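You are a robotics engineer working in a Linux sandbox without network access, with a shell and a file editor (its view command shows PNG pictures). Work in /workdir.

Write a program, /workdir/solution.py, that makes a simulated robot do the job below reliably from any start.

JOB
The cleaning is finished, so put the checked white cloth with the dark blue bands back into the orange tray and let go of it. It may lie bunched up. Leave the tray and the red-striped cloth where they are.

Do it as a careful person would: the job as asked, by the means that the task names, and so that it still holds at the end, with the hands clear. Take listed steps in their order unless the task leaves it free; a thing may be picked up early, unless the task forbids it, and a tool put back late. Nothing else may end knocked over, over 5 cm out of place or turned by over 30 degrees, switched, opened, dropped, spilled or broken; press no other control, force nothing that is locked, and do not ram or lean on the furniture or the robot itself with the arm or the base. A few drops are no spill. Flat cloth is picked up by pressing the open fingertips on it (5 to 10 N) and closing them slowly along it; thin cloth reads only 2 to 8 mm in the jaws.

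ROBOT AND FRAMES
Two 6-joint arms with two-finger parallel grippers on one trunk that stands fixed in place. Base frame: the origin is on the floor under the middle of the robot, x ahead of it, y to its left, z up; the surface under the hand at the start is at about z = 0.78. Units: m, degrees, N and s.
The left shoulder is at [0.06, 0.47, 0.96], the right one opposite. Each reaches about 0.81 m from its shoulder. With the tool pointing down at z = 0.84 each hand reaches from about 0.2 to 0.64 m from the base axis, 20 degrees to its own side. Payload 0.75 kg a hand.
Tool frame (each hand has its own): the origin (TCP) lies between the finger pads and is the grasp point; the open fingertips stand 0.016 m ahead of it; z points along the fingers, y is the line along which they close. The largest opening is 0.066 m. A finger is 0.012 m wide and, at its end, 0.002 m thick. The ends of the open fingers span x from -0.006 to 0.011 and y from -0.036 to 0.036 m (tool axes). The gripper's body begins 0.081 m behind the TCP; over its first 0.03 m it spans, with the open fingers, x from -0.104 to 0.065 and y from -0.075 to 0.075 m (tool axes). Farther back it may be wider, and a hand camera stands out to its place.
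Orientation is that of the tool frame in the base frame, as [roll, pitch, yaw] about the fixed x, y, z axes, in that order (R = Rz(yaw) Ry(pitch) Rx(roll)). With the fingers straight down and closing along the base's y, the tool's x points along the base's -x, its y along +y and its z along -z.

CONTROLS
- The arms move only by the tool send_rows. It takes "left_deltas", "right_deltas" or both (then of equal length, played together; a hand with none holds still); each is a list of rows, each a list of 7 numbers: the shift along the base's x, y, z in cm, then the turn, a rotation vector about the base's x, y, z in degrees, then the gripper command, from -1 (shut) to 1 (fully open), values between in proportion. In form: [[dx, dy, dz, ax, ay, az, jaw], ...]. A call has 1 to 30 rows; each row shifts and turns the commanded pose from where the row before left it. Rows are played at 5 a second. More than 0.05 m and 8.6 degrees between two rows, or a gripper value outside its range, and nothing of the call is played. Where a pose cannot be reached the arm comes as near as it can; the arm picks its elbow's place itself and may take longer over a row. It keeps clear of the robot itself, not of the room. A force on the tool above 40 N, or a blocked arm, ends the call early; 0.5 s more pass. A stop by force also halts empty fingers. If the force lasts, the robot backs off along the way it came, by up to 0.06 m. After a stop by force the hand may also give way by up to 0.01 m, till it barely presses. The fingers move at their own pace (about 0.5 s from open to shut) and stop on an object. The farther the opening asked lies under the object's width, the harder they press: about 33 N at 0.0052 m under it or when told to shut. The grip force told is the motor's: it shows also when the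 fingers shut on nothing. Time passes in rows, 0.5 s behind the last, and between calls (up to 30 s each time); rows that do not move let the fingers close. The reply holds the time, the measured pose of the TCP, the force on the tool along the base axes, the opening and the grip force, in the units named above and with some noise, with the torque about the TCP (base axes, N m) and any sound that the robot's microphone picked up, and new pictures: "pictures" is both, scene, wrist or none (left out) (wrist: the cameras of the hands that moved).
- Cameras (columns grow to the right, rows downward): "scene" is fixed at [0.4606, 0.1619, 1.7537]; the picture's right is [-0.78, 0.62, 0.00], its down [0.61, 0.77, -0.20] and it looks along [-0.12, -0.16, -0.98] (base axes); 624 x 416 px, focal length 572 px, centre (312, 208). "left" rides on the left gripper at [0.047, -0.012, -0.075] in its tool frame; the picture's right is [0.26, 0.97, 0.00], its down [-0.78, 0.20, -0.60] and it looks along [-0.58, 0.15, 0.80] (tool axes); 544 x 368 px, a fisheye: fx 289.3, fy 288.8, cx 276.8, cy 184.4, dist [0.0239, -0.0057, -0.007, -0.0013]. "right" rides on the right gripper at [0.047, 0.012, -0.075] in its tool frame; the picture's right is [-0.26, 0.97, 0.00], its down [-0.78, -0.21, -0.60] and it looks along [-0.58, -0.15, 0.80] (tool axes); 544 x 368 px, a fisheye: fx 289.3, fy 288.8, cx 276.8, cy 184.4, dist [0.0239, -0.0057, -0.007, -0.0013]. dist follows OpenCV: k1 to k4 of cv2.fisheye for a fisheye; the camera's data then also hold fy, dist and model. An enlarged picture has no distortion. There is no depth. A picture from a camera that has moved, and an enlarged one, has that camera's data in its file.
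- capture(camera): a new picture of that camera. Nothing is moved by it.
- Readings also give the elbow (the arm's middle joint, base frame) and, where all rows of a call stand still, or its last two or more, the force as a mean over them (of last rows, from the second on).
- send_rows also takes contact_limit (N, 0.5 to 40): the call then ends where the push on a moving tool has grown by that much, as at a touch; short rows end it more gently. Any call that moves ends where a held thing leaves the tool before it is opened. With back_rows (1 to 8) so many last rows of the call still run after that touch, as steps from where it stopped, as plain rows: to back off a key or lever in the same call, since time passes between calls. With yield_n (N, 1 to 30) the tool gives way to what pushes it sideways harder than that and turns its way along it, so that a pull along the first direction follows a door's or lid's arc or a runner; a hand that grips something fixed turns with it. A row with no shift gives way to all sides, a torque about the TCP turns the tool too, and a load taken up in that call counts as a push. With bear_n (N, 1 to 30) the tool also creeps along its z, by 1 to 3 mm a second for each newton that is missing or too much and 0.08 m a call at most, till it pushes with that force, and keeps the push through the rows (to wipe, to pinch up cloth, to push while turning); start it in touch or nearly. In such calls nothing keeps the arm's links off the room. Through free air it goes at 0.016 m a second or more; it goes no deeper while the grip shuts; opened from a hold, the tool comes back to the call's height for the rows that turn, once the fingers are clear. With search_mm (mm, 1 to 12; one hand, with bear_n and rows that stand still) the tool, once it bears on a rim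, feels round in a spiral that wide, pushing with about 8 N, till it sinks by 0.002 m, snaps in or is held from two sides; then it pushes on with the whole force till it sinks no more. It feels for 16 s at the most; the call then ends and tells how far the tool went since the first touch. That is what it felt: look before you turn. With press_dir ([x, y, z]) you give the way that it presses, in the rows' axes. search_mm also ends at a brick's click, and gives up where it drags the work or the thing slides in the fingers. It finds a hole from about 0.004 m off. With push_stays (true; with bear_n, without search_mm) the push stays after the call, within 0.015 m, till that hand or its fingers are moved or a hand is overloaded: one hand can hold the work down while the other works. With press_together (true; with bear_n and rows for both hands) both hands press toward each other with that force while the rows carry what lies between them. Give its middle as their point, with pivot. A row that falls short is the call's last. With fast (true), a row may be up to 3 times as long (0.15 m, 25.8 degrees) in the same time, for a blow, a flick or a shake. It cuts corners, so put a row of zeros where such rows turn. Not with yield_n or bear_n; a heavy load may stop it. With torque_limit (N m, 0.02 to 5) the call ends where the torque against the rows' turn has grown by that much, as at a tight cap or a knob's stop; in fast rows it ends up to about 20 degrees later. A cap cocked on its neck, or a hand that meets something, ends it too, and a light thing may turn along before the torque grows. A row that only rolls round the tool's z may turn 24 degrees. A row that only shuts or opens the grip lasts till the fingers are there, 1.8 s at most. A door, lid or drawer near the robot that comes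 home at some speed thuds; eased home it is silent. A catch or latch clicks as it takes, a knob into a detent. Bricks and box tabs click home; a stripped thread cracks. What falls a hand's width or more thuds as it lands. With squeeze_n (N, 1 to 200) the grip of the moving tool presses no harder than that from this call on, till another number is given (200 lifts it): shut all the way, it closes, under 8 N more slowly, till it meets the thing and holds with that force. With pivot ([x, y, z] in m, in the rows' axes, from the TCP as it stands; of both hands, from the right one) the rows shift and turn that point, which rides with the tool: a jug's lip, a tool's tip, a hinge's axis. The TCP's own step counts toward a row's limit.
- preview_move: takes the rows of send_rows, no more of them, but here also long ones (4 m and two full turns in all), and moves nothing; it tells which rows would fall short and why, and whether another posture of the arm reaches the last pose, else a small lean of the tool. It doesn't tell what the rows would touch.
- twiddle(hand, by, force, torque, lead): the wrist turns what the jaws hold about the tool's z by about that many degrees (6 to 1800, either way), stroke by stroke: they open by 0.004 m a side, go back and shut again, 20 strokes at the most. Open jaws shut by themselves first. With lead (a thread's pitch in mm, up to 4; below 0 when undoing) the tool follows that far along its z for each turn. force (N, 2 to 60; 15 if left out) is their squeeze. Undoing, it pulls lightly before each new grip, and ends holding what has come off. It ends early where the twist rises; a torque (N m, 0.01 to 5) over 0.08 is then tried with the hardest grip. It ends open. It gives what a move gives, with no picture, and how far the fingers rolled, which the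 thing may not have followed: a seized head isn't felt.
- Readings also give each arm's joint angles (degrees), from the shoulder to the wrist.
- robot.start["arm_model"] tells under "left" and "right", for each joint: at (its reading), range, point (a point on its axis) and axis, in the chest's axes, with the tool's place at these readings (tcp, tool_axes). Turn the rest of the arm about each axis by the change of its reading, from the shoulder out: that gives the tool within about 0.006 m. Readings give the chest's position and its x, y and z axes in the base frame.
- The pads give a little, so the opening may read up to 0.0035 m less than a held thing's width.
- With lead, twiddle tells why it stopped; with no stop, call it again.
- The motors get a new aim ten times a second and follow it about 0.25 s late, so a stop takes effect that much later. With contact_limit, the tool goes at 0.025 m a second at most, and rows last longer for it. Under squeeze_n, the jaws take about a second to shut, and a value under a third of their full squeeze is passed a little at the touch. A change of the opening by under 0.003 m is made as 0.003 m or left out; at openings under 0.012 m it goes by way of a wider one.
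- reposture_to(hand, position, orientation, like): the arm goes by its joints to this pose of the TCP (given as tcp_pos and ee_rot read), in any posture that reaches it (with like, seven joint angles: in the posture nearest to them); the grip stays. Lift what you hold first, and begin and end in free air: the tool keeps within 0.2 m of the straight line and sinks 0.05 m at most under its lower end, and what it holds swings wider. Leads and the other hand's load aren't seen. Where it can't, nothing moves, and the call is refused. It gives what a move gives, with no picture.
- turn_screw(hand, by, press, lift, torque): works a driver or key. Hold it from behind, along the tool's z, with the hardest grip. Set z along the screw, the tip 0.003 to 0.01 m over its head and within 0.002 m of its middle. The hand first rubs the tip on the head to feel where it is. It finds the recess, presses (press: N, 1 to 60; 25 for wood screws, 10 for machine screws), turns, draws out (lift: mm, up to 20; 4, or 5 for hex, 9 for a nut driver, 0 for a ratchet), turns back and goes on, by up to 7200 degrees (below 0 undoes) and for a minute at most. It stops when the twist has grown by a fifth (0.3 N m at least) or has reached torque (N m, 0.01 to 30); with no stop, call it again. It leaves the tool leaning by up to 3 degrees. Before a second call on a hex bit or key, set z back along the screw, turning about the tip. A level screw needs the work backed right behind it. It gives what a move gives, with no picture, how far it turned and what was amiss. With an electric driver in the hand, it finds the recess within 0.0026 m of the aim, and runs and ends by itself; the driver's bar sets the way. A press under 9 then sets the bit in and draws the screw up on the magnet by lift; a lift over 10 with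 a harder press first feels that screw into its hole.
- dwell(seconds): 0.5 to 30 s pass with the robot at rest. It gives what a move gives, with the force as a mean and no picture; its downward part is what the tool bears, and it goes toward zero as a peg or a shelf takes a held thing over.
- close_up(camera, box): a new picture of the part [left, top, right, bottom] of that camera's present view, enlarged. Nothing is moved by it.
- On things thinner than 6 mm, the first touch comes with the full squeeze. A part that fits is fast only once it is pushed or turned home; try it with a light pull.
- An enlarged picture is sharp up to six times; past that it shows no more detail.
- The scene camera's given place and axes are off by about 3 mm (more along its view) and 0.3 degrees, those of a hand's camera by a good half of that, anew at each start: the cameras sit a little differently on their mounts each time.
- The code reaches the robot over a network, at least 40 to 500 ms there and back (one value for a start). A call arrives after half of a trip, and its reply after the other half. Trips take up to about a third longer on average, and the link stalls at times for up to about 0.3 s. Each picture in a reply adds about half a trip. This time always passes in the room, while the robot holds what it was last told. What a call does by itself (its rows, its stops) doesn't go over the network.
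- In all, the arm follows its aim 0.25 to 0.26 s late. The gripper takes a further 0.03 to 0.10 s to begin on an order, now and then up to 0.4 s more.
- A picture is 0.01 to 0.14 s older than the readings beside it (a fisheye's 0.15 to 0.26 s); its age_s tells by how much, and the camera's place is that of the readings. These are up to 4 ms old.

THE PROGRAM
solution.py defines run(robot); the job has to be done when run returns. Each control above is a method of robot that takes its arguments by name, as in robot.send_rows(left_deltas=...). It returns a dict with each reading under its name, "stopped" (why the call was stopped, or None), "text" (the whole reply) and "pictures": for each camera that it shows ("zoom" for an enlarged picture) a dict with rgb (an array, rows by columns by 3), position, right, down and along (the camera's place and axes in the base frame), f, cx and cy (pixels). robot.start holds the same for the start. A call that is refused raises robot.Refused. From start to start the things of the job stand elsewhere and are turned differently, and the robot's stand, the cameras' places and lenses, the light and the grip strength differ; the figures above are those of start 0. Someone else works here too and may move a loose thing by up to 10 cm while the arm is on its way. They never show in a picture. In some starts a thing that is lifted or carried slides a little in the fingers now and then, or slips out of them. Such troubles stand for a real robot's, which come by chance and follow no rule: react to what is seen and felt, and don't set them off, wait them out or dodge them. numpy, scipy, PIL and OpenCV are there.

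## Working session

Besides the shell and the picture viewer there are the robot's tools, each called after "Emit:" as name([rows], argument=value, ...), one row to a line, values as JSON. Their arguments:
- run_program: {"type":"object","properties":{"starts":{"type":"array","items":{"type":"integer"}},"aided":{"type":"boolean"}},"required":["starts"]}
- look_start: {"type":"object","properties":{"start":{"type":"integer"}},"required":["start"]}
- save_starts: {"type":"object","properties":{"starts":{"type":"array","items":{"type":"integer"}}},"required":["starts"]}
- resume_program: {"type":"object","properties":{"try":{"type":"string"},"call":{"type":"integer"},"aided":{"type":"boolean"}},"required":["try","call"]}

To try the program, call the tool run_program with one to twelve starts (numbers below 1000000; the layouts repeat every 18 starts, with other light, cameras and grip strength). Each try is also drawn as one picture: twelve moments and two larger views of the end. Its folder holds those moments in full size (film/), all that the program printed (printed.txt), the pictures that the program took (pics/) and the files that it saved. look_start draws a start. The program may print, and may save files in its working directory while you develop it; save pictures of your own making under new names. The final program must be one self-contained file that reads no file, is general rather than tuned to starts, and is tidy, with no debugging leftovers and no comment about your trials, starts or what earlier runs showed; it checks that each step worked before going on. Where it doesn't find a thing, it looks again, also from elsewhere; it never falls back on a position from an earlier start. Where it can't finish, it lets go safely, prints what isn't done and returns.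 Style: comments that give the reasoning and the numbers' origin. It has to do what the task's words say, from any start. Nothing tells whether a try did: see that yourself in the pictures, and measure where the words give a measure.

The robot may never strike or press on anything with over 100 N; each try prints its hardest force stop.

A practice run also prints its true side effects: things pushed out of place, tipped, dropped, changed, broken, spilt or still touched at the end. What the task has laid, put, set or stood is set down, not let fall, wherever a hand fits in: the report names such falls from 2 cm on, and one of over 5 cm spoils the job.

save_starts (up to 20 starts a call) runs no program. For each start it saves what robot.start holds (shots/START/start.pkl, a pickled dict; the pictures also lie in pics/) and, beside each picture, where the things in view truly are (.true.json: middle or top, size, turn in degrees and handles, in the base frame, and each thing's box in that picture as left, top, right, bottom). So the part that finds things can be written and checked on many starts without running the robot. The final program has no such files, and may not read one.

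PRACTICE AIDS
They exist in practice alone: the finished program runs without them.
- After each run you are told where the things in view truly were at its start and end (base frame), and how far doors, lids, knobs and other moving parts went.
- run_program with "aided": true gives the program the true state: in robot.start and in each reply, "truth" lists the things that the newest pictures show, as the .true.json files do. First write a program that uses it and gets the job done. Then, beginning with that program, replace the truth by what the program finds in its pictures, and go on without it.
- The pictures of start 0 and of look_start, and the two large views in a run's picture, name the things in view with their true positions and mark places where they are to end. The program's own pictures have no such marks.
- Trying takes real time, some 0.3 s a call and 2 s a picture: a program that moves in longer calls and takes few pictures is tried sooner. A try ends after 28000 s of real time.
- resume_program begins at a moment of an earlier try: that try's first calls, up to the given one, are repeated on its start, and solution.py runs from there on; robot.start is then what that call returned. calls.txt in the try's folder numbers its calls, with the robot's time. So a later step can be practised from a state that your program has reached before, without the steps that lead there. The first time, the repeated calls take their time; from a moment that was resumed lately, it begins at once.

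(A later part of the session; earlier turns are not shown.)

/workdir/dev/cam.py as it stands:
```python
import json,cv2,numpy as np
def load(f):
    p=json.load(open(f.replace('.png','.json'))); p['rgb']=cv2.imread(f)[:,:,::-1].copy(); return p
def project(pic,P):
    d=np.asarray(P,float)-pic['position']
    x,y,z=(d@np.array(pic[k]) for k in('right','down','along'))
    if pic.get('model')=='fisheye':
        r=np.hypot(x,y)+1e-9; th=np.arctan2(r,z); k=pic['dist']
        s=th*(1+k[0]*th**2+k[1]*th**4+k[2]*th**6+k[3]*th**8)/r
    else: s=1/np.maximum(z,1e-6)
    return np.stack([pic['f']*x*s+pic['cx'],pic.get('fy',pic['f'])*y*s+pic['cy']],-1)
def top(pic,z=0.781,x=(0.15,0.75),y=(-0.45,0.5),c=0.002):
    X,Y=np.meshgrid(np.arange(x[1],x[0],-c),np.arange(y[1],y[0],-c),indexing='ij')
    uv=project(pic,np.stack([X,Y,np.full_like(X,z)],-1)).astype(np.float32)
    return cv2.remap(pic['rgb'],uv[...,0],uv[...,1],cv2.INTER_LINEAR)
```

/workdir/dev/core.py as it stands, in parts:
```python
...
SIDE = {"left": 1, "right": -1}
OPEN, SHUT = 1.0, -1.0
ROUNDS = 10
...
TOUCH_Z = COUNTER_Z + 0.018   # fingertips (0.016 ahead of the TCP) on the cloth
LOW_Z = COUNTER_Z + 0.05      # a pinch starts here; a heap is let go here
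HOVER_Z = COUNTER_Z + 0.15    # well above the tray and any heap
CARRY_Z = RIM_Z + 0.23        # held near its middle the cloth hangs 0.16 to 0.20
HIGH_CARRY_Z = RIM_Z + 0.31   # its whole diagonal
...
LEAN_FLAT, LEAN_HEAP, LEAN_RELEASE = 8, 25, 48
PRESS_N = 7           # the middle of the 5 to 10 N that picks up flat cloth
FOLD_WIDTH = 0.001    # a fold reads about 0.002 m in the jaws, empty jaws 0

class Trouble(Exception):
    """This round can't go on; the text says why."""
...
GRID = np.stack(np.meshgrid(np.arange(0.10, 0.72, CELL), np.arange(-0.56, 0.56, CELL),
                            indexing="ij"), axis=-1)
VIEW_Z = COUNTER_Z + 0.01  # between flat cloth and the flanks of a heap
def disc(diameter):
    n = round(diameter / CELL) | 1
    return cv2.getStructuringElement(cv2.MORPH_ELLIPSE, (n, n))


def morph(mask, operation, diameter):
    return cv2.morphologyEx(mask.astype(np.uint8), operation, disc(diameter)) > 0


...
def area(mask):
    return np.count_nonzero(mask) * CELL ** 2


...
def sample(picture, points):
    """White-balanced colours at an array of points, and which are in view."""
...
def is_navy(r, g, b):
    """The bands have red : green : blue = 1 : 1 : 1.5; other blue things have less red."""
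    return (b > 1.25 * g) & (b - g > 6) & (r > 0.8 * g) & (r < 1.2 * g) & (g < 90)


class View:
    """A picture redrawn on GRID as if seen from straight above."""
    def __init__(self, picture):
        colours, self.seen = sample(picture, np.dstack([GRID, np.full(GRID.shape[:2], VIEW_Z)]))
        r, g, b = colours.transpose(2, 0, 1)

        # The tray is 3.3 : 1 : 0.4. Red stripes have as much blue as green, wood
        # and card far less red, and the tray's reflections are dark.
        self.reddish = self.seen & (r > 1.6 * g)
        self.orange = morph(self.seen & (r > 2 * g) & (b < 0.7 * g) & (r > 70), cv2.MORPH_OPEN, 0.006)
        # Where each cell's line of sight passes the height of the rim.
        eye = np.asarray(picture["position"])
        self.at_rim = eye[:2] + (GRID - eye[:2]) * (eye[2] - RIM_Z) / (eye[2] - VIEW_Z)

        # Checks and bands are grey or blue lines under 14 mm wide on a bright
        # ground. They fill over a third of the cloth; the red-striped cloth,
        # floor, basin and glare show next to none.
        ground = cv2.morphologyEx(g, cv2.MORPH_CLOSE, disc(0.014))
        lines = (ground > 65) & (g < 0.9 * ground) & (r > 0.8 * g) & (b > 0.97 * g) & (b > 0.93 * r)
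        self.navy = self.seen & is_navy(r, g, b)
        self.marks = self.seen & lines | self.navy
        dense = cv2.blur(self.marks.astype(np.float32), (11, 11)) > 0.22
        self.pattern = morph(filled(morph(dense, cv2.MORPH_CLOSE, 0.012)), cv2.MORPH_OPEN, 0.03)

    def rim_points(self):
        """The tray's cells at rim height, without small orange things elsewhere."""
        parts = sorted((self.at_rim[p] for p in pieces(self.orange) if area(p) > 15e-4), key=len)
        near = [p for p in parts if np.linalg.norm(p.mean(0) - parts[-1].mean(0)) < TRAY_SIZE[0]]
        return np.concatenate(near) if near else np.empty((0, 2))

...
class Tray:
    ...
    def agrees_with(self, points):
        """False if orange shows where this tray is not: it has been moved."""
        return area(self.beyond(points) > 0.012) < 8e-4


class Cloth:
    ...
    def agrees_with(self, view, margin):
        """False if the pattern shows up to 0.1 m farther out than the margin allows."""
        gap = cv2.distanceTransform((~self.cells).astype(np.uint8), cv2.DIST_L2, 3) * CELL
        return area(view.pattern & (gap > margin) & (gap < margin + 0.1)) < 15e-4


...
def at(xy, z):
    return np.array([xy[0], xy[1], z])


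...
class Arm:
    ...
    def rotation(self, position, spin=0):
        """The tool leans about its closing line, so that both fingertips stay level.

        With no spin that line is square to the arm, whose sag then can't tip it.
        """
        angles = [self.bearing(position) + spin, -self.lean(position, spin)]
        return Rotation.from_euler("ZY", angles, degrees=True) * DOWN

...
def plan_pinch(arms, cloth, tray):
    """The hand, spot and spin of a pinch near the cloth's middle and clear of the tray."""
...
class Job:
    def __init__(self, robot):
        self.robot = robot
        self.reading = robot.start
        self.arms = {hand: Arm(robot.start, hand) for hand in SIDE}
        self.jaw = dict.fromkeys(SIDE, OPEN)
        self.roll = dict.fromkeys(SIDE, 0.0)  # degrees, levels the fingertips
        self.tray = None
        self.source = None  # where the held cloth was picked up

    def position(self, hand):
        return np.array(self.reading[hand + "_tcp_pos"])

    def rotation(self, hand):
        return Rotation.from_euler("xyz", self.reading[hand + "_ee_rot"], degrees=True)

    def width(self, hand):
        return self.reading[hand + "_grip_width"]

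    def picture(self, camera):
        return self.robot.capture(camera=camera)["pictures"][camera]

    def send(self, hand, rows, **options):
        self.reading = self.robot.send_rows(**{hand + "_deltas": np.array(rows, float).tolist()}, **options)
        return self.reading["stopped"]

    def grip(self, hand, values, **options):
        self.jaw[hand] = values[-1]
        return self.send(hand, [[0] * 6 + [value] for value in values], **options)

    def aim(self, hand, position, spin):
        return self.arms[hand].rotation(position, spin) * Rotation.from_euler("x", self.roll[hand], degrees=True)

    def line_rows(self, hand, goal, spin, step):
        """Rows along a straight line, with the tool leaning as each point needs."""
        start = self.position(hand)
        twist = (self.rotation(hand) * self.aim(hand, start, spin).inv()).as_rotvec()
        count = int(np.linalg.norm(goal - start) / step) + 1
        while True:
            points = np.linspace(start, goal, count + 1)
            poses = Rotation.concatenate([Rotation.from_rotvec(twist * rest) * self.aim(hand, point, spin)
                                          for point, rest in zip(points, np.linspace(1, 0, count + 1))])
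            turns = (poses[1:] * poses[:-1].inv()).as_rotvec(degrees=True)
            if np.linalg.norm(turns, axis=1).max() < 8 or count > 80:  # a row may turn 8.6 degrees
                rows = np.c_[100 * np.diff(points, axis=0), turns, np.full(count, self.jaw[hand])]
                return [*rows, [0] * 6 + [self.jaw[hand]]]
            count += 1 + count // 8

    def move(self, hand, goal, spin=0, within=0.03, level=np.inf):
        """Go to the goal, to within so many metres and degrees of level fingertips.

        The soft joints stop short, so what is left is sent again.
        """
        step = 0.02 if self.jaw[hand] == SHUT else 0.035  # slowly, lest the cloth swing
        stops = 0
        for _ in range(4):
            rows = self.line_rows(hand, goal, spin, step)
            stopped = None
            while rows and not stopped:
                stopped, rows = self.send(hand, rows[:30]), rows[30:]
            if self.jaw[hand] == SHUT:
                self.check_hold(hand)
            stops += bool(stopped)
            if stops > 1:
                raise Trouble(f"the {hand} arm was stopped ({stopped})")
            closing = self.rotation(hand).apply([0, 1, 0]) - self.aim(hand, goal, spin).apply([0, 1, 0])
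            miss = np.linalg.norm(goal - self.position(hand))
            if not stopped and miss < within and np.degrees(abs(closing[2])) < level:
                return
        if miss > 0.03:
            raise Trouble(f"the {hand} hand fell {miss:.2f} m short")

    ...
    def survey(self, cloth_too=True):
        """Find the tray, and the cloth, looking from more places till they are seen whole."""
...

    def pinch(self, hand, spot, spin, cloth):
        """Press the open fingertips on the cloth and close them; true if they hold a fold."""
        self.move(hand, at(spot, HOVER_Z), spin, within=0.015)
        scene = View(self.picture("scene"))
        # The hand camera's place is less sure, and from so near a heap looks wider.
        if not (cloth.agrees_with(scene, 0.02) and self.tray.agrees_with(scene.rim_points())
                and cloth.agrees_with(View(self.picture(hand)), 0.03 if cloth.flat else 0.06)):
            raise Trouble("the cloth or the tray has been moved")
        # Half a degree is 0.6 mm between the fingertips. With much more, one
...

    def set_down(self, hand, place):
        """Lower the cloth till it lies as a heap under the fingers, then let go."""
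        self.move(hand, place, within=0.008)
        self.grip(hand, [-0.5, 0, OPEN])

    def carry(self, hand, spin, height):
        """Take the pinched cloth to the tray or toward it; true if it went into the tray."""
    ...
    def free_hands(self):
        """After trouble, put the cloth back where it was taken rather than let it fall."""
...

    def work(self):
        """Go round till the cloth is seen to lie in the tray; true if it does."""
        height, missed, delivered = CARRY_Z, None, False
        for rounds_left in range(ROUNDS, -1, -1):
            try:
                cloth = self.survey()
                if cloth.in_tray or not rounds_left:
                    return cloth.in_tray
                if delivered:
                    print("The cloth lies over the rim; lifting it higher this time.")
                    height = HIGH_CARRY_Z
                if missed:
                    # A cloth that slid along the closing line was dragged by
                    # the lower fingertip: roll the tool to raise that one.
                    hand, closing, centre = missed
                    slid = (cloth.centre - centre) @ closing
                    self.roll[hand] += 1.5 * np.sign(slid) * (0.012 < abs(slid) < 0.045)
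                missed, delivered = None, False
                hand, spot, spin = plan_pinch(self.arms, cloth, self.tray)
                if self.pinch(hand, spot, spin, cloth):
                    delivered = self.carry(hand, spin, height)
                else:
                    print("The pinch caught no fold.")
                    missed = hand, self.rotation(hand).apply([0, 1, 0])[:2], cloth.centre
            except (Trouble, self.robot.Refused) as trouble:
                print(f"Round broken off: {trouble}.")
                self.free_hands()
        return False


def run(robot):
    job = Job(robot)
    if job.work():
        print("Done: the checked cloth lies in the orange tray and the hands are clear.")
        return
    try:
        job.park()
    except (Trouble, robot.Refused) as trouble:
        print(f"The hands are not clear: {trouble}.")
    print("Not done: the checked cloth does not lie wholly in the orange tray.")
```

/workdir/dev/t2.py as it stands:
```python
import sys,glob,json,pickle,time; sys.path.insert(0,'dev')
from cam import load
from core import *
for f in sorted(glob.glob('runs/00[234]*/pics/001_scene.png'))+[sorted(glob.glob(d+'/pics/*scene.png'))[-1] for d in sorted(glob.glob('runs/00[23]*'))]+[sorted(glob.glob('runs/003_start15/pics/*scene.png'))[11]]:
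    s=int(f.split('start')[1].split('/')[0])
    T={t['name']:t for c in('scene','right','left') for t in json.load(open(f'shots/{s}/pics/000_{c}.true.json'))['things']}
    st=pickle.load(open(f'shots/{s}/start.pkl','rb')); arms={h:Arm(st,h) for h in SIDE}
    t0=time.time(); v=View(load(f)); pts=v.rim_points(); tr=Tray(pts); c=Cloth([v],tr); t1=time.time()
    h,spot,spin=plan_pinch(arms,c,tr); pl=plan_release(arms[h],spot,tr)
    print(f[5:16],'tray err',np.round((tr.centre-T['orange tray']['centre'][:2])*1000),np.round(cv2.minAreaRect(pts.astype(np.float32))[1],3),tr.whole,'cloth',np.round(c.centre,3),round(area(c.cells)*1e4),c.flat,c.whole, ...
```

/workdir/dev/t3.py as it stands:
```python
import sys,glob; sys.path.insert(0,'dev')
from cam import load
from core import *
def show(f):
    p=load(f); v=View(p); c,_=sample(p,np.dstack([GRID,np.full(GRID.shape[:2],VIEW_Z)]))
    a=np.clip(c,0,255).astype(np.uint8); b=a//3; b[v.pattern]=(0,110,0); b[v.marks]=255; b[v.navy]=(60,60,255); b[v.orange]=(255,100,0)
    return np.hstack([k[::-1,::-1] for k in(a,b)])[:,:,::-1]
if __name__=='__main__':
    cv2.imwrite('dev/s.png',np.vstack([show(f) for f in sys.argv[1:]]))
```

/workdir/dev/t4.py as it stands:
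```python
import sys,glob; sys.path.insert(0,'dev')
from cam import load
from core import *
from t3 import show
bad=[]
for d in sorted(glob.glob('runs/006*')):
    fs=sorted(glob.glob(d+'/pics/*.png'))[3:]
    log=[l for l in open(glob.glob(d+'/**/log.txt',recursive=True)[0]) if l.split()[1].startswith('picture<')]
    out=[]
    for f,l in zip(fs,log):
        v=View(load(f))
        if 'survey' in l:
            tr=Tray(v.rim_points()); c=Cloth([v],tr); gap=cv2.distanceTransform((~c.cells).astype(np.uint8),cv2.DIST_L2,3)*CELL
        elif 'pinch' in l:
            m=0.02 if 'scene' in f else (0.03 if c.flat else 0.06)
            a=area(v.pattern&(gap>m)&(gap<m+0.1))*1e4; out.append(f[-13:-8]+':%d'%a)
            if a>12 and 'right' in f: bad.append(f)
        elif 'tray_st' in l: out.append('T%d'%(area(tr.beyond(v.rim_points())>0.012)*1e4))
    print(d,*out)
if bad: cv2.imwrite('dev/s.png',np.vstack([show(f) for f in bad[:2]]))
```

```bash
cd /workdir && for s in 36 50; do cat $(find runs/006_start$s -name log.txt) | cut -c1-200 | grep -v picture | head -24; done; ls runs/004_start1; grep -rh "w=\|width" runs/004_start1/printed.txt | head -20
```

```text
4 move<pinch<work t=9 r n=12 p=[0.3686, -0.1554, 0.9361] r=[179.7, 0.8, -134.5] F=[-11, -12, 0] w=0.066 g=0.0 | cloth [0.372, -0.162, 0.781] top 0.782 | tray [0.331, 0.185] 75.0
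7 move<pinch<work t=11 r n=5 p=[0.3748, -0.149, 0.8354] r=[-179.9, 1.0, -134.6] F=[3, 3, 6] w=0.066 g=0.1 | cloth [0.372, -0.162, 0.781] top 0.782 | tray [0.331, 0.185] 75.0
8 grip<pinch<work t=14 r n=13 p=[0.376, -0.1477, 0.7968] r=[-179.9, 1.3, -134.6] F=[4, 2, 12] w=0.066 g=0.1 | cloth [0.373, -0.161, 0.781] top 0.782 | tray [0.331, 0.185] 75.0
9 grip<pinch<work t=18 r n=11 p=[0.3755, -0.1467, 0.7965] r=[-179.9, 1.4, -134.5] F=[-5, -6, 11] w=0.002 g=32.7 | cloth [0.371, -0.157, 0.787] top 0.814 | tray [0.331, 0.185] 75.0
10 grip<pinch<work t=19 r n=3 p=[0.3755, -0.1467, 0.7965] r=[-179.9, 1.4, -134.5] F=[-5, -6, 12] w=0.002 g=33.0 | cloth [0.371, -0.157, 0.787] top 0.814 | tray [0.331, 0.185] 75.0
11 move<carry<work t=23 r n=15 p=[0.3703, -0.151, 1.0413] r=[-179.8, -3.1, -134.3] F=[-1, 0, -9] w=0.002 g=33.0 | cloth [0.369, -0.154, 0.981] top 1.051 | tray [0.331, 0.185] 75.0
12 move<carry<work t=24 r n=3 p=[0.3747, -0.1515, 1.0676] r=[180.0, -0.3, -134.4] F=[-1, 0, -10] w=0.002 g=33.2 | cloth [0.374, -0.154, 1.008] top 1.078 | tray [0.331, 0.185] 75.0
14 move<carry<work t=28 r n=19 p=[0.33, 0.1846, 1.0833] r=[179.7, 65.6, -112.6] F=[0, -1, 5] w=0.002 g=33.5 | cloth [0.341, 0.198, 1.029] top 1.101 | tray [0.331, 0.185] 75.0
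15 move<carry<work t=29 r n=2 p=[0.3297, 0.1892, 1.0633] r=[179.5, 63.2, -112.8] F=[-11, -26, -7] w=0.002 g=33.7 | cloth [0.34, 0.201, 1.008] top 1.081 | tray [0.331, 0.185] 75.0
17 move<carry<work t=32 r n=8 p=[0.3294, 0.1888, 0.936] r=[179.9, 50.4, -112.4] F=[4, 5, 6] w=0.002 g=33.2 | cloth [0.336, 0.195, 0.879] top 0.953 | tray [0.331, 0.185] 75.0
19 move<set_down<carry t=33 r n=6 p=[0.3276, 0.1861, 0.8387] r=[180.0, 45.2, -112.1] F=[-10, -24, 4] w=0.002 g=33.1 | cloth [0.333, 0.185, 0.807] top 0.855 | tray [0.331, 0.185] 75.0
20 grip<set_down<carry t=41 r n=3 p=[0.3274, 0.1862, 0.8384] r=[179.8, 45.2, -112.2] F=[2, 5, 1] w=0.066 g=0.1 | cloth [0.344, 0.184, 0.807] top 0.859 | tray [0.331, 0.185] 75.0
4 move<pinch<work t=9 r n=12 p=[0.3708, -0.1708, 0.9298] r=[179.8, -0.7, -136.1] F=[-10, -10, -2] w=0.0659 g=0.2 | cloth [0.373, -0.162, 0.781] top 0.782 | tray [0.339, 0.217] 1.0
7 move<pinch<work t=11 r n=4 p=[0.3746, -0.1657, 0.834] r=[179.9, 0.3, -136.1] F=[2, 2, 6] w=0.0659 g=0.0 | cloth [0.373, -0.162, 0.781] top 0.782 | tray [0.339, 0.217] 1.0
8 grip<pinch<work t=14 r n=13 p=[0.376, -0.1649, 0.7961] r=[-180.0, 0.8, -136.1] F=[3, 2, 12] w=0.0659 g=0.1 | cloth [0.374, -0.161, 0.781] top 0.782 | tray [0.339, 0.217] 1.0
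9 grip<pinch<work t=17 r n=11 p=[0.3763, -0.1643, 0.7941] r=[-179.7, 1.1, -136.1] F=[4, 1, 15] w=0.0 g=25.8 | cloth [0.354, -0.135, 0.781] top 0.782 | tray [0.339, 0.217] 1.0
10 grip<pinch<work t=18 r n=3 p=[0.3762, -0.1643, 0.7941] r=[-179.6, 1.1, -136.1] F=[4, 2, 15] w=0.0 g=25.7 | cloth [0.354, -0.135, 0.781] top 0.782 | tray [0.339, 0.217] 1.0
11 grip<pinch<work t=19 r n=1 p=[0.3735, -0.1591, 0.7961] r=[-180.0, 1.7, -135.6] F=[-2, 3, 16] w=0.0654 g=0.1 | cloth [0.371, -0.156, 0.781] top 0.782 | tray [0.339, 0.217] 1.0
15 move<pinch<work t=27 r n=12 p=[0.3676, -0.1747, 0.9353] r=[179.9, 0.7, -136.4] F=[-10, -10, -1] w=0.0659 g=0.1 | cloth [0.369, -0.162, 0.781] top 0.782 | tray [0.339, 0.217] 1.0
18 move<pinch<work t=29 r n=5 p=[0.3739, -0.163, 0.8342] r=[-180.0, 0.9, -135.7] F=[2, 0, 5] w=0.0659 g=0.1 | cloth [0.369, -0.162, 0.781] top 0.782 | tray [0.339, 0.217] 1.0
19 grip<pinch<work t=32 r n=13 p=[0.3752, -0.1627, 0.7962] r=[-180.0, 1.1, -135.7] F=[4, 2, 12] w=0.0659 g=0.0 | cloth [0.37, -0.161, 0.781] top 0.782 | tray [0.339, 0.217] 1.0
20 grip<pinch<work t=36 r n=11 p=[0.3755, -0.1627, 0.7942] r=[-179.9, 1.3, -135.6] F=[0, -2, 13] w=0.0 g=25.0 | cloth [0.35, -0.137, 0.781] top 0.782 | tray [0.339, 0.217] 1.0
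21 grip<pinch<work t=37 r n=3 p=[0.3755, -0.1627, 0.7942] r=[-179.9, 1.3, -135.6] F=[0, -2, 14] w=0.0 g=25.3 | cloth [0.35, -0.137, 0.781] top 0.782 | tray [0.339, 0.217] 1.0
22 grip<pinch<work t=38 r n=1 p=[0.3727, -0.1579, 0.7961] r=[179.8, 1.7, -135.4] F=[0, 4, 16] w=0.0654 g=0.2 | cloth [0.367, -0.158, 0.781] top 0.782 | tray [0.339, 0.217] 1.0
26 move<pinch<work t=46 r n=12 p=[0.3622, -0.1733, 0.9358] r=[179.9, 0.4, -135.3] F=[-10, -9, 0] w=0.0659 g=0.0 | cloth [0.366, -0.162, 0.781] top 0.782 | tray [0.339, 0.217] 1.0
29 move<pinch<work t=48 r n=5 p=[0.3651, -0.1649, 0.8345] r=[180.0, 1.2, -135.4] F=[2, 1, 6] w=0.0659 g=0.0 | cloth [0.366, -0.162, 0.781] top 0.782 | tray [0.339, 0.217] 1.0
30 grip<pinch<work t=51 r n=13 p=[0.3659, -0.1641, 0.7963] r=[-180.0, 1.5, -135.4] F=[1, -1, 11] w=0.0659 g=0.0 | cloth [0.366, -0.161, 0.781] top 0.782 | tray [0.339, 0.217] 1.0
31 grip<pinch<work t=54 r n=11 p=[0.3656, -0.1647, 0.7944] r=[-180.0, 1.3, -135.4] F=[-4, -6, 11] w=0.0 g=24.8 | cloth [0.346, -0.136, 0.781] top 0.782 | tray [0.339, 0.217] 1.0
32 grip<pinch<work t=55 r n=3 p=[0.3657, -0.1646, 0.7944] r=[-180.0, 1.3, -135.4] F=[-6, -5, 11] w=0.0 g=24.4 | cloth [0.346, -0.136, 0.781] top 0.782 | tray [0.339, 0.217] 1.0
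33 grip<pinch<work t=56 r n=1 p=[0.3635, -0.1605, 0.7963] r=[179.8, 1.7, -134.9] F=[-3, 1, 16] w=0.0655 g=0.0 | cloth [0.364, -0.158, 0.781] top 0.782 | tray [0.339, 0.217] 1.0
37 move<pinch<work t=64 r n=12 p=[0.3523, -0.1728, 0.9368] r=[179.9, 0.5, -134.9] F=[-8, -10, 0] w=0.0659 g=0.1 | cloth [0.362, -0.162, 0.781] top 0.782 | tray [0.339, 0.217] 1.0
42 move<pinch<work t=70 r n=12 p=[0.3525, -0.1748, 0.9358] r=[-179.9, 0.7, -134.7] F=[-8, -9, -1] w=0.0659 g=0.0 | cloth [0.362, -0.162, 0.781] top 0.782 | tray [0.339, 0.217] 1.0
45 move<pinch<work t=72 r n=5 p=[0.3582, -0.1647, 0.8346] r=[-179.8, 0.4, -134.5] F=[2, 1, 5] w=0.0659 g=0.0 | cloth [0.362, -0.162, 0.781] top 0.782 | tray [0.339, 0.217] 1.0
46 grip<pinch<work t=76 r n=13 p=[0.3588, -0.1644, 0.796] r=[-179.8, 0.7, -134.5] F=[-1, -2, 12] w=0.0659 g=0.1 | cloth [0.362, -0.162, 0.781] top 0.782 | tray [0.339, 0.217] 1.0
47 grip<pinch<work t=79 r n=11 p=[0.3603, -0.1638, 0.7939] r=[-179.8, 1.2, -134.6] F=[3, 1, 14] w=0.0 g=26.1 | cloth [0.343, -0.136, 0.781] top 0.782 | tray [0.339, 0.217] 1.0
48 grip<pinch<work t=80 r n=3 p=[0.3603, -0.1638, 0.7939] r=[-179.8, 1.2, -134.6] F=[3, 1, 15] w=0.0 g=26.1 | cloth [0.343, -0.136, 0.781] top 0.782 | tray [0.339, 0.217] 1.0
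calls.txt
film
film.png
log.txt
pics
printed.txt
res.txt
solution.py
```

```bash
cd /workdir && python - <<'E'
import sys,glob; sys.path.insert(0,'dev')
from cam import load
from core import *
P=np.dstack([GRID,np.full(GRID.shape[:2],VIEW_Z)])
import json
for s in range(0,36):
    out=[]
    for c in ('scene','right','left'):
        f=f'shots/{s}/pics/000_{c}.png'; p=load(f); col,seen=sample(p,P); g=col[...,1]
        T={t['name']:t for cc in('scene','right','left') for t in json.load(open(f'shots/{s}/pics/000_{cc}.true.json'))['things']}
        cc=np.array(T['checked cloth']['centre'][:2])
        inc=(np.abs(GRID-cc)<[0.09,0.09]).all(-1)&seen
        ground=cv2.morphologyEx(g,cv2.MORPH_CLOSE,disc(0.014))
        cnt=seen&(GRID[...,0]>0.28)&(GRID[...,0]<0.6)&~(np.abs(GRID-cc)<[0.13,0.13]).all(-1)
        out.append(f"{c[0]}: counter {np.median(ground[cnt]):.0f} cloth {np.percentile(ground[inc],[50,90]).round() if inc.any() else None}")
    print(s,*out)
E
```

```text
0 s: counter 33 cloth [176. 203.] r: counter 31 cloth [169. 195.] l: counter 37 cloth [197. 221.]
1 s: counter 33 cloth [138. 172.] r: counter 33 cloth [170. 203.] l: counter 33 cloth [181. 207.]
2 s: counter 38 cloth [206. 237.] r: counter 37 cloth [209. 234.] l: counter 40 cloth [215. 249.]
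3 s: counter 40 cloth [ 60. 205.] r: counter 40 cloth [225. 243.] l: counter 34 cloth [224. 233.]
4 s: counter 38 cloth [161. 222.] r: counter 35 cloth [157. 212.] l: counter 35 cloth [172. 218.]
5 s: counter 30 cloth [152. 192.] r: counter 39 cloth [179. 229.] l: counter 37 cloth [170. 215.]
6 s: counter 36 cloth [146. 188.] r: counter 48 cloth [226. 251.] l: counter 44 cloth [211. 241.]
7 s: counter 42 cloth [221. 241.] r: counter 45 cloth [223. 243.] l: counter 41 cloth [152. 232.]
8 s: counter 34 cloth [144. 175.] r: counter 36 cloth [170. 203.] l: counter 44 cloth [195. 233.]
9 s: counter 23 cloth [135. 151.] r: counter 40 cloth [216. 239.] l: counter 36 cloth [226. 240.]
10 s: counter 40 cloth [ 77. 216.] r: counter 36 cloth [197. 222.] l: counter 35 cloth [158. 214.]
11 s: counter 37 cloth [185. 216.] r: counter 37 cloth [184. 216.] l: counter 40 cloth [216. 249.]
12 s: counter 36 cloth [138. 181.] r: counter 35 cloth [159. 200.] l: counter 34 cloth [168. 218.]
13 s: counter 35 cloth [196. 217.] r: counter 27 cloth [166. 187.] l: counter 40 cloth [188. 228.]
14 s: counter 34 cloth [141. 209.] r: counter 41 cloth [192. 242.] l: counter 44 cloth [236. 254.]
15 s: counter 27 cloth [156. 177.] r: counter 42 cloth [219. 244.] l: counter 48 cloth [252. 254.]
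16 s: counter 42 cloth [147. 203.] r: counter 32 cloth [159. 203.] l: counter 39 cloth [178. 219.]
17 s: counter 35 cloth [198. 218.] r: counter 34 cloth [188. 218.] l: counter 31 cloth [200. 219.]
18 s: counter 31 cloth [187. 212.] r: counter 35 cloth [188. 217.] l: counter 45 cloth [223. 250.]
19 s: counter 28 cloth [ 58. 181.] r: counter 36 cloth [179. 212.] l: counter 45 cloth [122. 226.]
20 s: counter 29 cloth [146. 167.] r: counter 34 cloth [199. 220.] l: counter 38 cloth [229. 247.]
21 s: counter 28 cloth [168. 189.] r: counter 42 cloth [225. 248.] l: counter 41 cloth [238. 254.]
22 s: counter 28 cloth [ 54. 170.] r: counter 33 cloth [158. 190.] l: counter 32 cloth [189. 217.]
23 s: counter 40 cloth [131. 190.] r: counter 33 cloth [157. 211.] l: counter 27 cloth [146. 176.]
24 s: counter 31 cloth [130. 168.] r: counter 44 cloth [222. 248.] l: counter 46 cloth [242. 254.]
25 s: counter 32 cloth [176. 193.] r: counter 38 cloth [203. 220.] l: counter 40 cloth [190. 233.]
26 s: counter 29 cloth [130. 171.] r: counter 29 cloth [157. 181.] l: counter 37 cloth [196. 228.]
27 s: counter 32 cloth [137. 167.] r: counter 32 cloth [172. 194.] l: counter 45 cloth [205. 242.]
28 s: counter 38 cloth [166. 201.] r: counter 32 cloth [165. 193.] l: counter 34 cloth [202. 232.]
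29 s: counter 26 cloth [125. 169.] r: counter 35 cloth [153. 196.] l: counter 40 cloth [164. 230.]
30 s: counter 33 cloth [177. 195.] r: counter 41 cloth [212. 231.] l: counter 30 cloth [188. 204.]
31 s: counter 33 cloth [127. 180.] r: counter 35 cloth [187. 226.] l: counter 47 cloth [119. 253.]
32 s: counter 28 cloth [154. 175.] r: counter 29 cloth [163. 193.] l: counter 35 cloth [219. 240.]
33 s: counter 41 cloth [200. 234.] r: counter 41 cloth [215. 242.] l: counter 47 cloth [218. 254.]
34 s: counter 35 cloth [ 63. 207.] r: counter 42 cloth [232. 251.] l: counter 44 cloth [250. 254.]
35 s: counter 25 cloth [145. 173.] r: counter 38 cloth [186. 236.] l: counter 35 cloth [217. 246.]
```

```bash
cd /workdir && python dev/t4.py
```

```text
runs/006_start36 006_s:0 007_r:0 T0 T0 T0
runs/006_start45 006_s:15 010_s:16 014_s:15 018_s:14 019_r:0 T0 T0 T0 047_s:7 /048_:0 T0 T0 T0
runs/006_start50 006_s:0 007_r:0 019_s:0 020_r:0 032_s:0 033_r:0 045_s:0 046_r:32 050_s:0 051_r:0 063_s:0 064_r:0 076_s:0 077_r:0 089_s:0 090_r:0 102_s:0 103_r:19 107_s:0 108_r:10
runs/006_start53 006_s:0 007_r:0 022_s:0 023_r:0 036_s:0 037_r:0 050_s:0 051_r:0 064_s:0 065_r:0 077_s:0 078_r:0 091_s:0 092_r:0 104_s:0 105_r:0 116_s:0 117_r:0 128_s:0 129_r:0
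```

```bash
cd /workdir && python - <<'E'
import sys,glob; sys.path.insert(0,'dev')
from cam import load
from core import *
P=np.dstack([GRID,np.full(GRID.shape[:2],VIEW_Z)])
for f in sorted(glob.glob('runs/006_start50/pics/*right.png'))[:40:2]+sorted(glob.glob('runs/006_start45/pics/*'+'.png'))[::2]:
    p=load(f); col,seen=sample(p,P); g=col[...,1]
    ground=cv2.morphologyEx(g,cv2.MORPH_CLOSE,disc(0.014))
    m=seen&(GRID[...,0]>0.28)
    if m.any(): print(f[5:],round(p['position'][2],2),np.percentile(ground[m],[10,25,40,50,75,95]).round())
E
python dev/t3.py runs/006_start50/pics/046_right.png runs/006_start50/pics/007_right.png
```

```text
006_start50/pics/000_right.png 1.14 [ 25.  33.  39.  43.  64. 222.]
006_start50/pics/020_right.png 1.01 [ 36.  42.  52.  60. 113. 253.]
006_start50/pics/046_right.png 1.01 [ 37.  45.  56.  64. 124. 254.]
006_start50/pics/064_right.png 1.01 [ 34.  41.  52.  60. 117. 251.]
006_start50/pics/090_right.png 1.01 [ 35.  42.  54.  62. 120. 252.]
006_start50/pics/108_right.png 1.01 [ 36.  43.  55.  63. 122. 253.]
006_start45/pics/000_left.png 1.09 [ 26.  34.  39.  42.  75. 206.]
006_start45/pics/000_scene.png 1.72 [ 25.  33.  40.  46.  69. 222.]
006_start45/pics/006_scene.png 1.72 [ 24.  31.  39.  45.  69. 203.]
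006_start45/pics/010_scene.png 1.72 [ 24.  31.  39.  45.  69. 204.]
006_start45/pics/014_scene.png 1.72 [ 24.  31.  39.  45.  69. 204.]
006_start45/pics/018_scene.png 1.72 [ 24.  31.  40.  45.  69. 203.]
006_start45/pics/034_scene.png 1.72 [ 23.  30.  37.  41.  61. 144.]
006_start45/pics/039_scene.png 1.72 [ 23.  32.  38.  42.  58. 177.]
006_start45/pics/047_scene.png 1.72 [ 20.  30.  35.  38.  54. 178.]
006_start45/pics/059_scene.png 1.72 [ 21.  31.  35.  39.  54. 178.]
006_start45/pics/064_scene.png 1.72 [ 24.  31.  35.  38.  51. 179.]
```

View /workdir/dev/s.png

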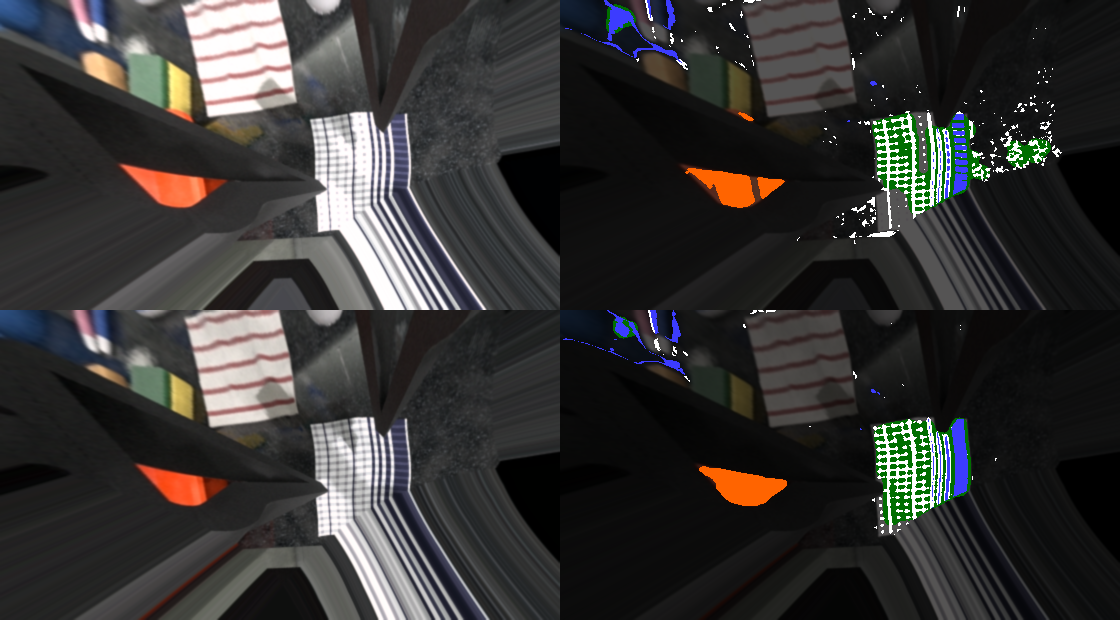

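```bash
cd /workdir && cp dev/core.py dev/core_v1.py && python - <<'E'
s=open('dev/core.py').read()
def rep(a,b,n=1):
    global s
    assert s.count(a)==n,(a,s.count(a))
    s=s.replace(a,b)

rep('''        ground = cv2.morphologyEx(g, cv2.MORPH_CLOSE, disc(0.014))
        lines = (ground > 65) & (g < 0.9 * ground) & (r > 0.8 * g) & (b > 0.97 * g) & (b > 0.93 * r)
        self.navy = self.seen & is_navy(r, g, b)
''','''        ground = cv2.morphologyEx(g, cv2.MORPH_CLOSE, disc(0.014))
        # The dark counter fills over a quarter of any view, whatever the exposure;
        # the cloth's white is five times as bright, and in shade still twice.
        bright = ground > 2.1 * np.percentile(ground[self.seen], 25)
        lines = bright & (g < 0.9 * ground) & (r > 0.8 * g) & (b > 0.97 * g) & (b > 0.93 * r)
        self.navy = self.seen & is_navy(r, g, b) & morph(bright, cv2.MORPH_DILATE, 0.04)
''')
rep('''        return area(view.pattern & (gap > margin) & (gap < margin + 0.1)) < 15e-4
''','''        # The slots in the gripper's body can pass for 20 cm2 of pattern.
        return area(view.pattern & (gap > margin) & (gap < margin + 0.1)) < 30e-4
''')
rep('''PRESS_N = 7           # the middle of the 5 to 10 N that picks up flat cloth
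''','''# Straight down, with the middle of the 5 to 10 N that pick up flat cloth.
PRESS = {"bear_n": 7, "press_dir": [0, 0, -1]}
TIP_Y = 0.036         # m, from the TCP out to each open fingertip
''')
rep('''        self.roll = dict.fromkeys(SIDE, 0.0)  # degrees, levels the fingertips
''','')
rep('''    def aim(self, hand, position, spin):
        return self.arms[hand].rotation(position, spin) * Rotation.from_euler("x", self.roll[hand], degrees=True)

''','')
rep('''        start = self.position(hand)
        twist = (self.rotation(hand) * self.aim(hand, start, spin).inv()).as_rotvec()
''','''        arm, start = self.arms[hand], self.position(hand)
        twist = (self.rotation(hand) * arm.rotation(start, spin).inv()).as_rotvec()
''')
rep('self.aim(hand, point, spin)','arm.rotation(point, spin)')
rep('''    def move(self, hand, goal, spin=0, within=0.03, level=np.inf):
        """Go to the goal, to within so many metres and degrees of level fingertips.

        The soft joints stop short, so what is left is sent again.
        """
''','''    def move(self, hand, goal, spin=0, within=0.03):
        """Go to the goal. The soft joints stop short, so what is left is sent again."""
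''')
rep('''            closing = self.rotation(hand).apply([0, 1, 0]) - self.aim(hand, goal, spin).apply([0, 1, 0])
''','')
rep(''' and miss < within and np.degrees(abs(closing[2])) < level:''',''' and miss < within:''')
a=s.index('    def pinch(self'); b=s.index('    def set_down(')
s=s[:a]+'''    def tilt(self, hand):
        """The slope of the line between the fingertips as it is read (degrees)."""
        return -np.degrees(np.arcsin(self.rotation(hand).apply([0, 1, 0])[2]))

    def rock(self, hand, degrees):
        """Tilt the pressed hand, at most 2.5 degrees a row, and let it settle."""
        count = int(abs(degrees) / 2.5) + 1
        row = [0, 0, 0, *self.rotation(hand).apply([degrees / count, 0, 0]), OPEN]
        stopped = self.send(hand, [row] * count + [[0] * 6 + [OPEN]] * 3, **PRESS)
        if stopped:
            raise Trouble(f"the {hand} hand was stopped on the cloth ({stopped})")

    def level(self, hand):
        """Rock from one fingertip onto the other, then settle where both bear.

        The hand truly stands up to 6 degrees from its reading, and from about
        1 degree on the lower tip only drags the cloth along. Standing on one tip
        lifts the TCP, so its height has a kink at the true level. The reading's
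        error adds a steady slope to that, which the straight line takes out.
        """
        tilts, heights = [], []
        for tilt in np.linspace(-8, 8, 9):
            self.rock(hand, tilt - self.tilt(hand))
            tilts.append(self.tilt(hand))
            heights.append(self.position(hand)[2])

        def misfit(kink):
            rest = heights - TIP_Y * np.radians(np.abs(tilts - kink))
            return np.std(rest - np.polyval(np.polyfit(tilts, rest, 1), tilts))

        true_level = min(np.arange(-7, 7.05, 0.1), key=misfit)
        for _ in range(4):
            if abs(true_level - self.tilt(hand)) > 0.3:
                self.rock(hand, true_level - self.tilt(hand))

    def things_stayed(self, hand, cloth):
        """With the hand over the cloth: whether cloth and tray still lie as they were found."""
        scene = View(self.picture("scene"))
        # The hand camera's place is less sure, and from so near a heap looks wider.
        return (cloth.agrees_with(scene, 0.02) and self.tray.agrees_with(scene.rim_points())
                and cloth.agrees_with(View(self.picture(hand)), 0.03 if cloth.flat else 0.06))

    def pinch(self, hand, spot, spin, level):
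        """Press the open fingertips on the cloth and close them; true if they hold a fold."""
        self.move(hand, at(spot, LOW_Z), spin, within=0.008)
        for _ in range(2):  # it creeps 0.016 m a second: 0.04 m in 13 rows
            stopped = self.grip(hand, [OPEN] * 13, **PRESS)
            height = self.position(hand)[2] - TOUCH_Z
            if stopped or height < 0.01:
                break
        if stopped or not -0.015 < height < 0.025:
            raise Trouble("the fingertips found no firm ground under the cloth")
        if level:
            self.level(hand)
        self.grip(hand, [*np.linspace(OPEN, SHUT, 11)[1:], SHUT], **PRESS)
        for _ in range(5):  # the jaws take a while to squeeze a thick fold tight
            before = self.width(hand)
            self.grip(hand, [SHUT] * 3)
            if before - self.width(hand) < 0.0003:
                break
        if self.width(hand) < FOLD_WIDTH:
            self.grip(hand, [OPEN])
            return False
        self.source = spot
        return True

'''+s[b:]
a=s.index('    def work(self'); b=s.index('def run(robot)')
s=s[:a]+'''    def work(self):
        """Go round till the cloth is seen to lie in the tray; true if it does."""
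        height, missed, delivered, doubted = CARRY_Z, False, False, None
        for rounds_left in range(ROUNDS, -1, -1):
            try:
                cloth = self.survey()
                if cloth.in_tray or not rounds_left:
                    return cloth.in_tray
                if delivered:
                    print("The cloth lies over the rim; lifting it higher this time.")
                    height, delivered = HIGH_CARRY_Z, False
                hand, spot, spin = plan_pinch(self.arms, cloth, self.tray)
                self.move(hand, at(spot, HOVER_Z), spin, within=0.015)
                # If a clear view showed nothing moved after all, the arm had misled the check.
                places = np.r_[cloth.centre, self.tray.centre]
                misled = doubted is not None and np.abs(places - doubted).max() < 0.01
                if not misled and not self.things_stayed(hand, cloth):
                    print("The cloth or the tray seems to have been moved; looking again.")
                    doubted = places
                elif self.pinch(hand, spot, spin, level=cloth.flat or missed):
                    missed = False
                    delivered = self.carry(hand, spin, height)
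                else:
                    print("The pinch caught no fold.")
                    missed = True
            except (Trouble, self.robot.Refused) as trouble:
                print(f"Round broken off: {trouble}.")
                self.free_hands()
        return False


'''+s[b:]
open('dev/core.py','w').write(s)
E
python dev/t2.py | cut -c1-200; python dev/t4.py; cat dev/core.py dev/wrap.py > solution.py
```

```text
002_start2/ tray err [-6.  0.] [0.275 0.216] True cloth [ 0.362 -0.167] 499 True True False right [ 0.364 -0.168] 0 [0.311 0.111 0.83 ] 20 40 0.07 0.09
003_start15 tray err [-0. -3.] [0.276 0.214] True cloth [ 0.37  -0.159] 468 True True False right [ 0.372 -0.16 ] 0 [ 0.368 -0.001  0.83 ] 0 22 0.06 0.08
003_start16 tray err [-3.  4.] [0.217 0.279] True cloth [ 0.37  -0.107] 472 True True False right [ 0.372 -0.104] 0 [ 0.362 -0.003  0.83 ] 0 20 0.06 0.04
003_start9/ tray err [3. 3.] [0.271 0.215] True cloth [ 0.42  -0.111] 493 True True False right [ 0.42  -0.112] 0 [0.405 0.007 0.83 ] 7 29 0.06 0.07
004_start1/ tray err [ 0. -4.] [0.276 0.215] True cloth [ 0.371 -0.163] 478 True True False right [ 0.372 -0.16 ] 0 [0.342 0.169 0.835] 41 59 0.06 0.08
004_start10 tray err [-2. -8.] [0.279 0.217] True cloth [ 0.367 -0.166] 448 True True False right [ 0.364 -0.168] 0 [0.338 0.109 0.83 ] 22 42 0.06 0.08
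004_start16 tray err [-3.  4.] [0.217 0.279] True cloth [ 0.37  -0.107] 472 True True False right [ 0.372 -0.104] 0 [ 0.362 -0.003  0.83 ] 0 20 0.06 0.04
004_start3/ tray err [-8.  2.] [0.28  0.217] True cloth [ 0.367 -0.16 ] 477 True True False right [ 0.364 -0.16 ] 0 [0.34  0.142 0.83 ] 32 51 0.06 0.09
004_start7/ tray err [-4.  0.] [0.216 0.278] True cloth [ 0.414 -0.163] 494 True True False right [ 0.412 -0.16 ] 0 [0.38  0.118 0.835] 31 50 0.06 0.09
004_start9/ tray err [3. 3.] [0.271 0.215] True cloth [ 0.42  -0.111] 493 True True False right [ 0.42  -0.112] 0 [0.405 0.007 0.83 ] 7 29 0.06 0.08
002_start2/ tray err [-6.  0.] [0.275 0.216] True cloth [0.311 0.108] 147 False True True left [0.308 0.112] 30 [0.311 0.111 0.83 ] 0 0 0.06 0.00
003_start15 tray err [-0. -3.] [0.276 0.214] True cloth [0.359 0.266] 96 False True True left [0.356 0.264] 0 [0.361 0.248 0.83 ] 0 0 0.06 0.00
003_start16 tray err [-3.  4.] [0.217 0.279] True cloth [0.346 0.271] 116 False True True left [0.348 0.272] 30 [0.336 0.247 0.83 ] 0 0 0.06 0.00
003_start9/ tray err [3. 3.] [0.271 0.215] True cloth [0.338 0.262] 115 False True True left [0.34  0.264] 30 [0.372 0.257 0.83 ] 0 0 0.06 0.00
003_start15 tray err [-0. -3.] [0.276 0.214] True cloth [ 0.393 -0.061] 141 False True False left [ 0.396 -0.064] 0 [0.361 0.248 0.83 ] 0 0 0.06 0.00
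runs/006_start36 006_s:10 007_r:0 T0 T0 T0
runs/006_start45 006_s:15 010_s:16 014_s:15 018_s:14 019_r:0 T0 T0 T0 047_s:7 /048_:0 T0 T0 T0
runs/006_start50 006_s:0 007_r:0 019_s:0 020_r:0 032_s:0 033_r:0 045_s:0 046_r:0 050_s:0 051_r:0 063_s:0 064_r:0 076_s:0 077_r:0 089_s:0 090_r:0 102_s:0 103_r:0 107_s:0 108_r:0
runs/006_start53 006_s:0 007_r:0 022_s:0 023_r:0 036_s:0 037_r:0 050_s:0 051_r:0 064_s:0 065_r:0 077_s:0 078_r:0 091_s:0 092_r:0 104_s:0 105_r:0 116_s:0 117_r:0 128_s:0 129_r:0
```

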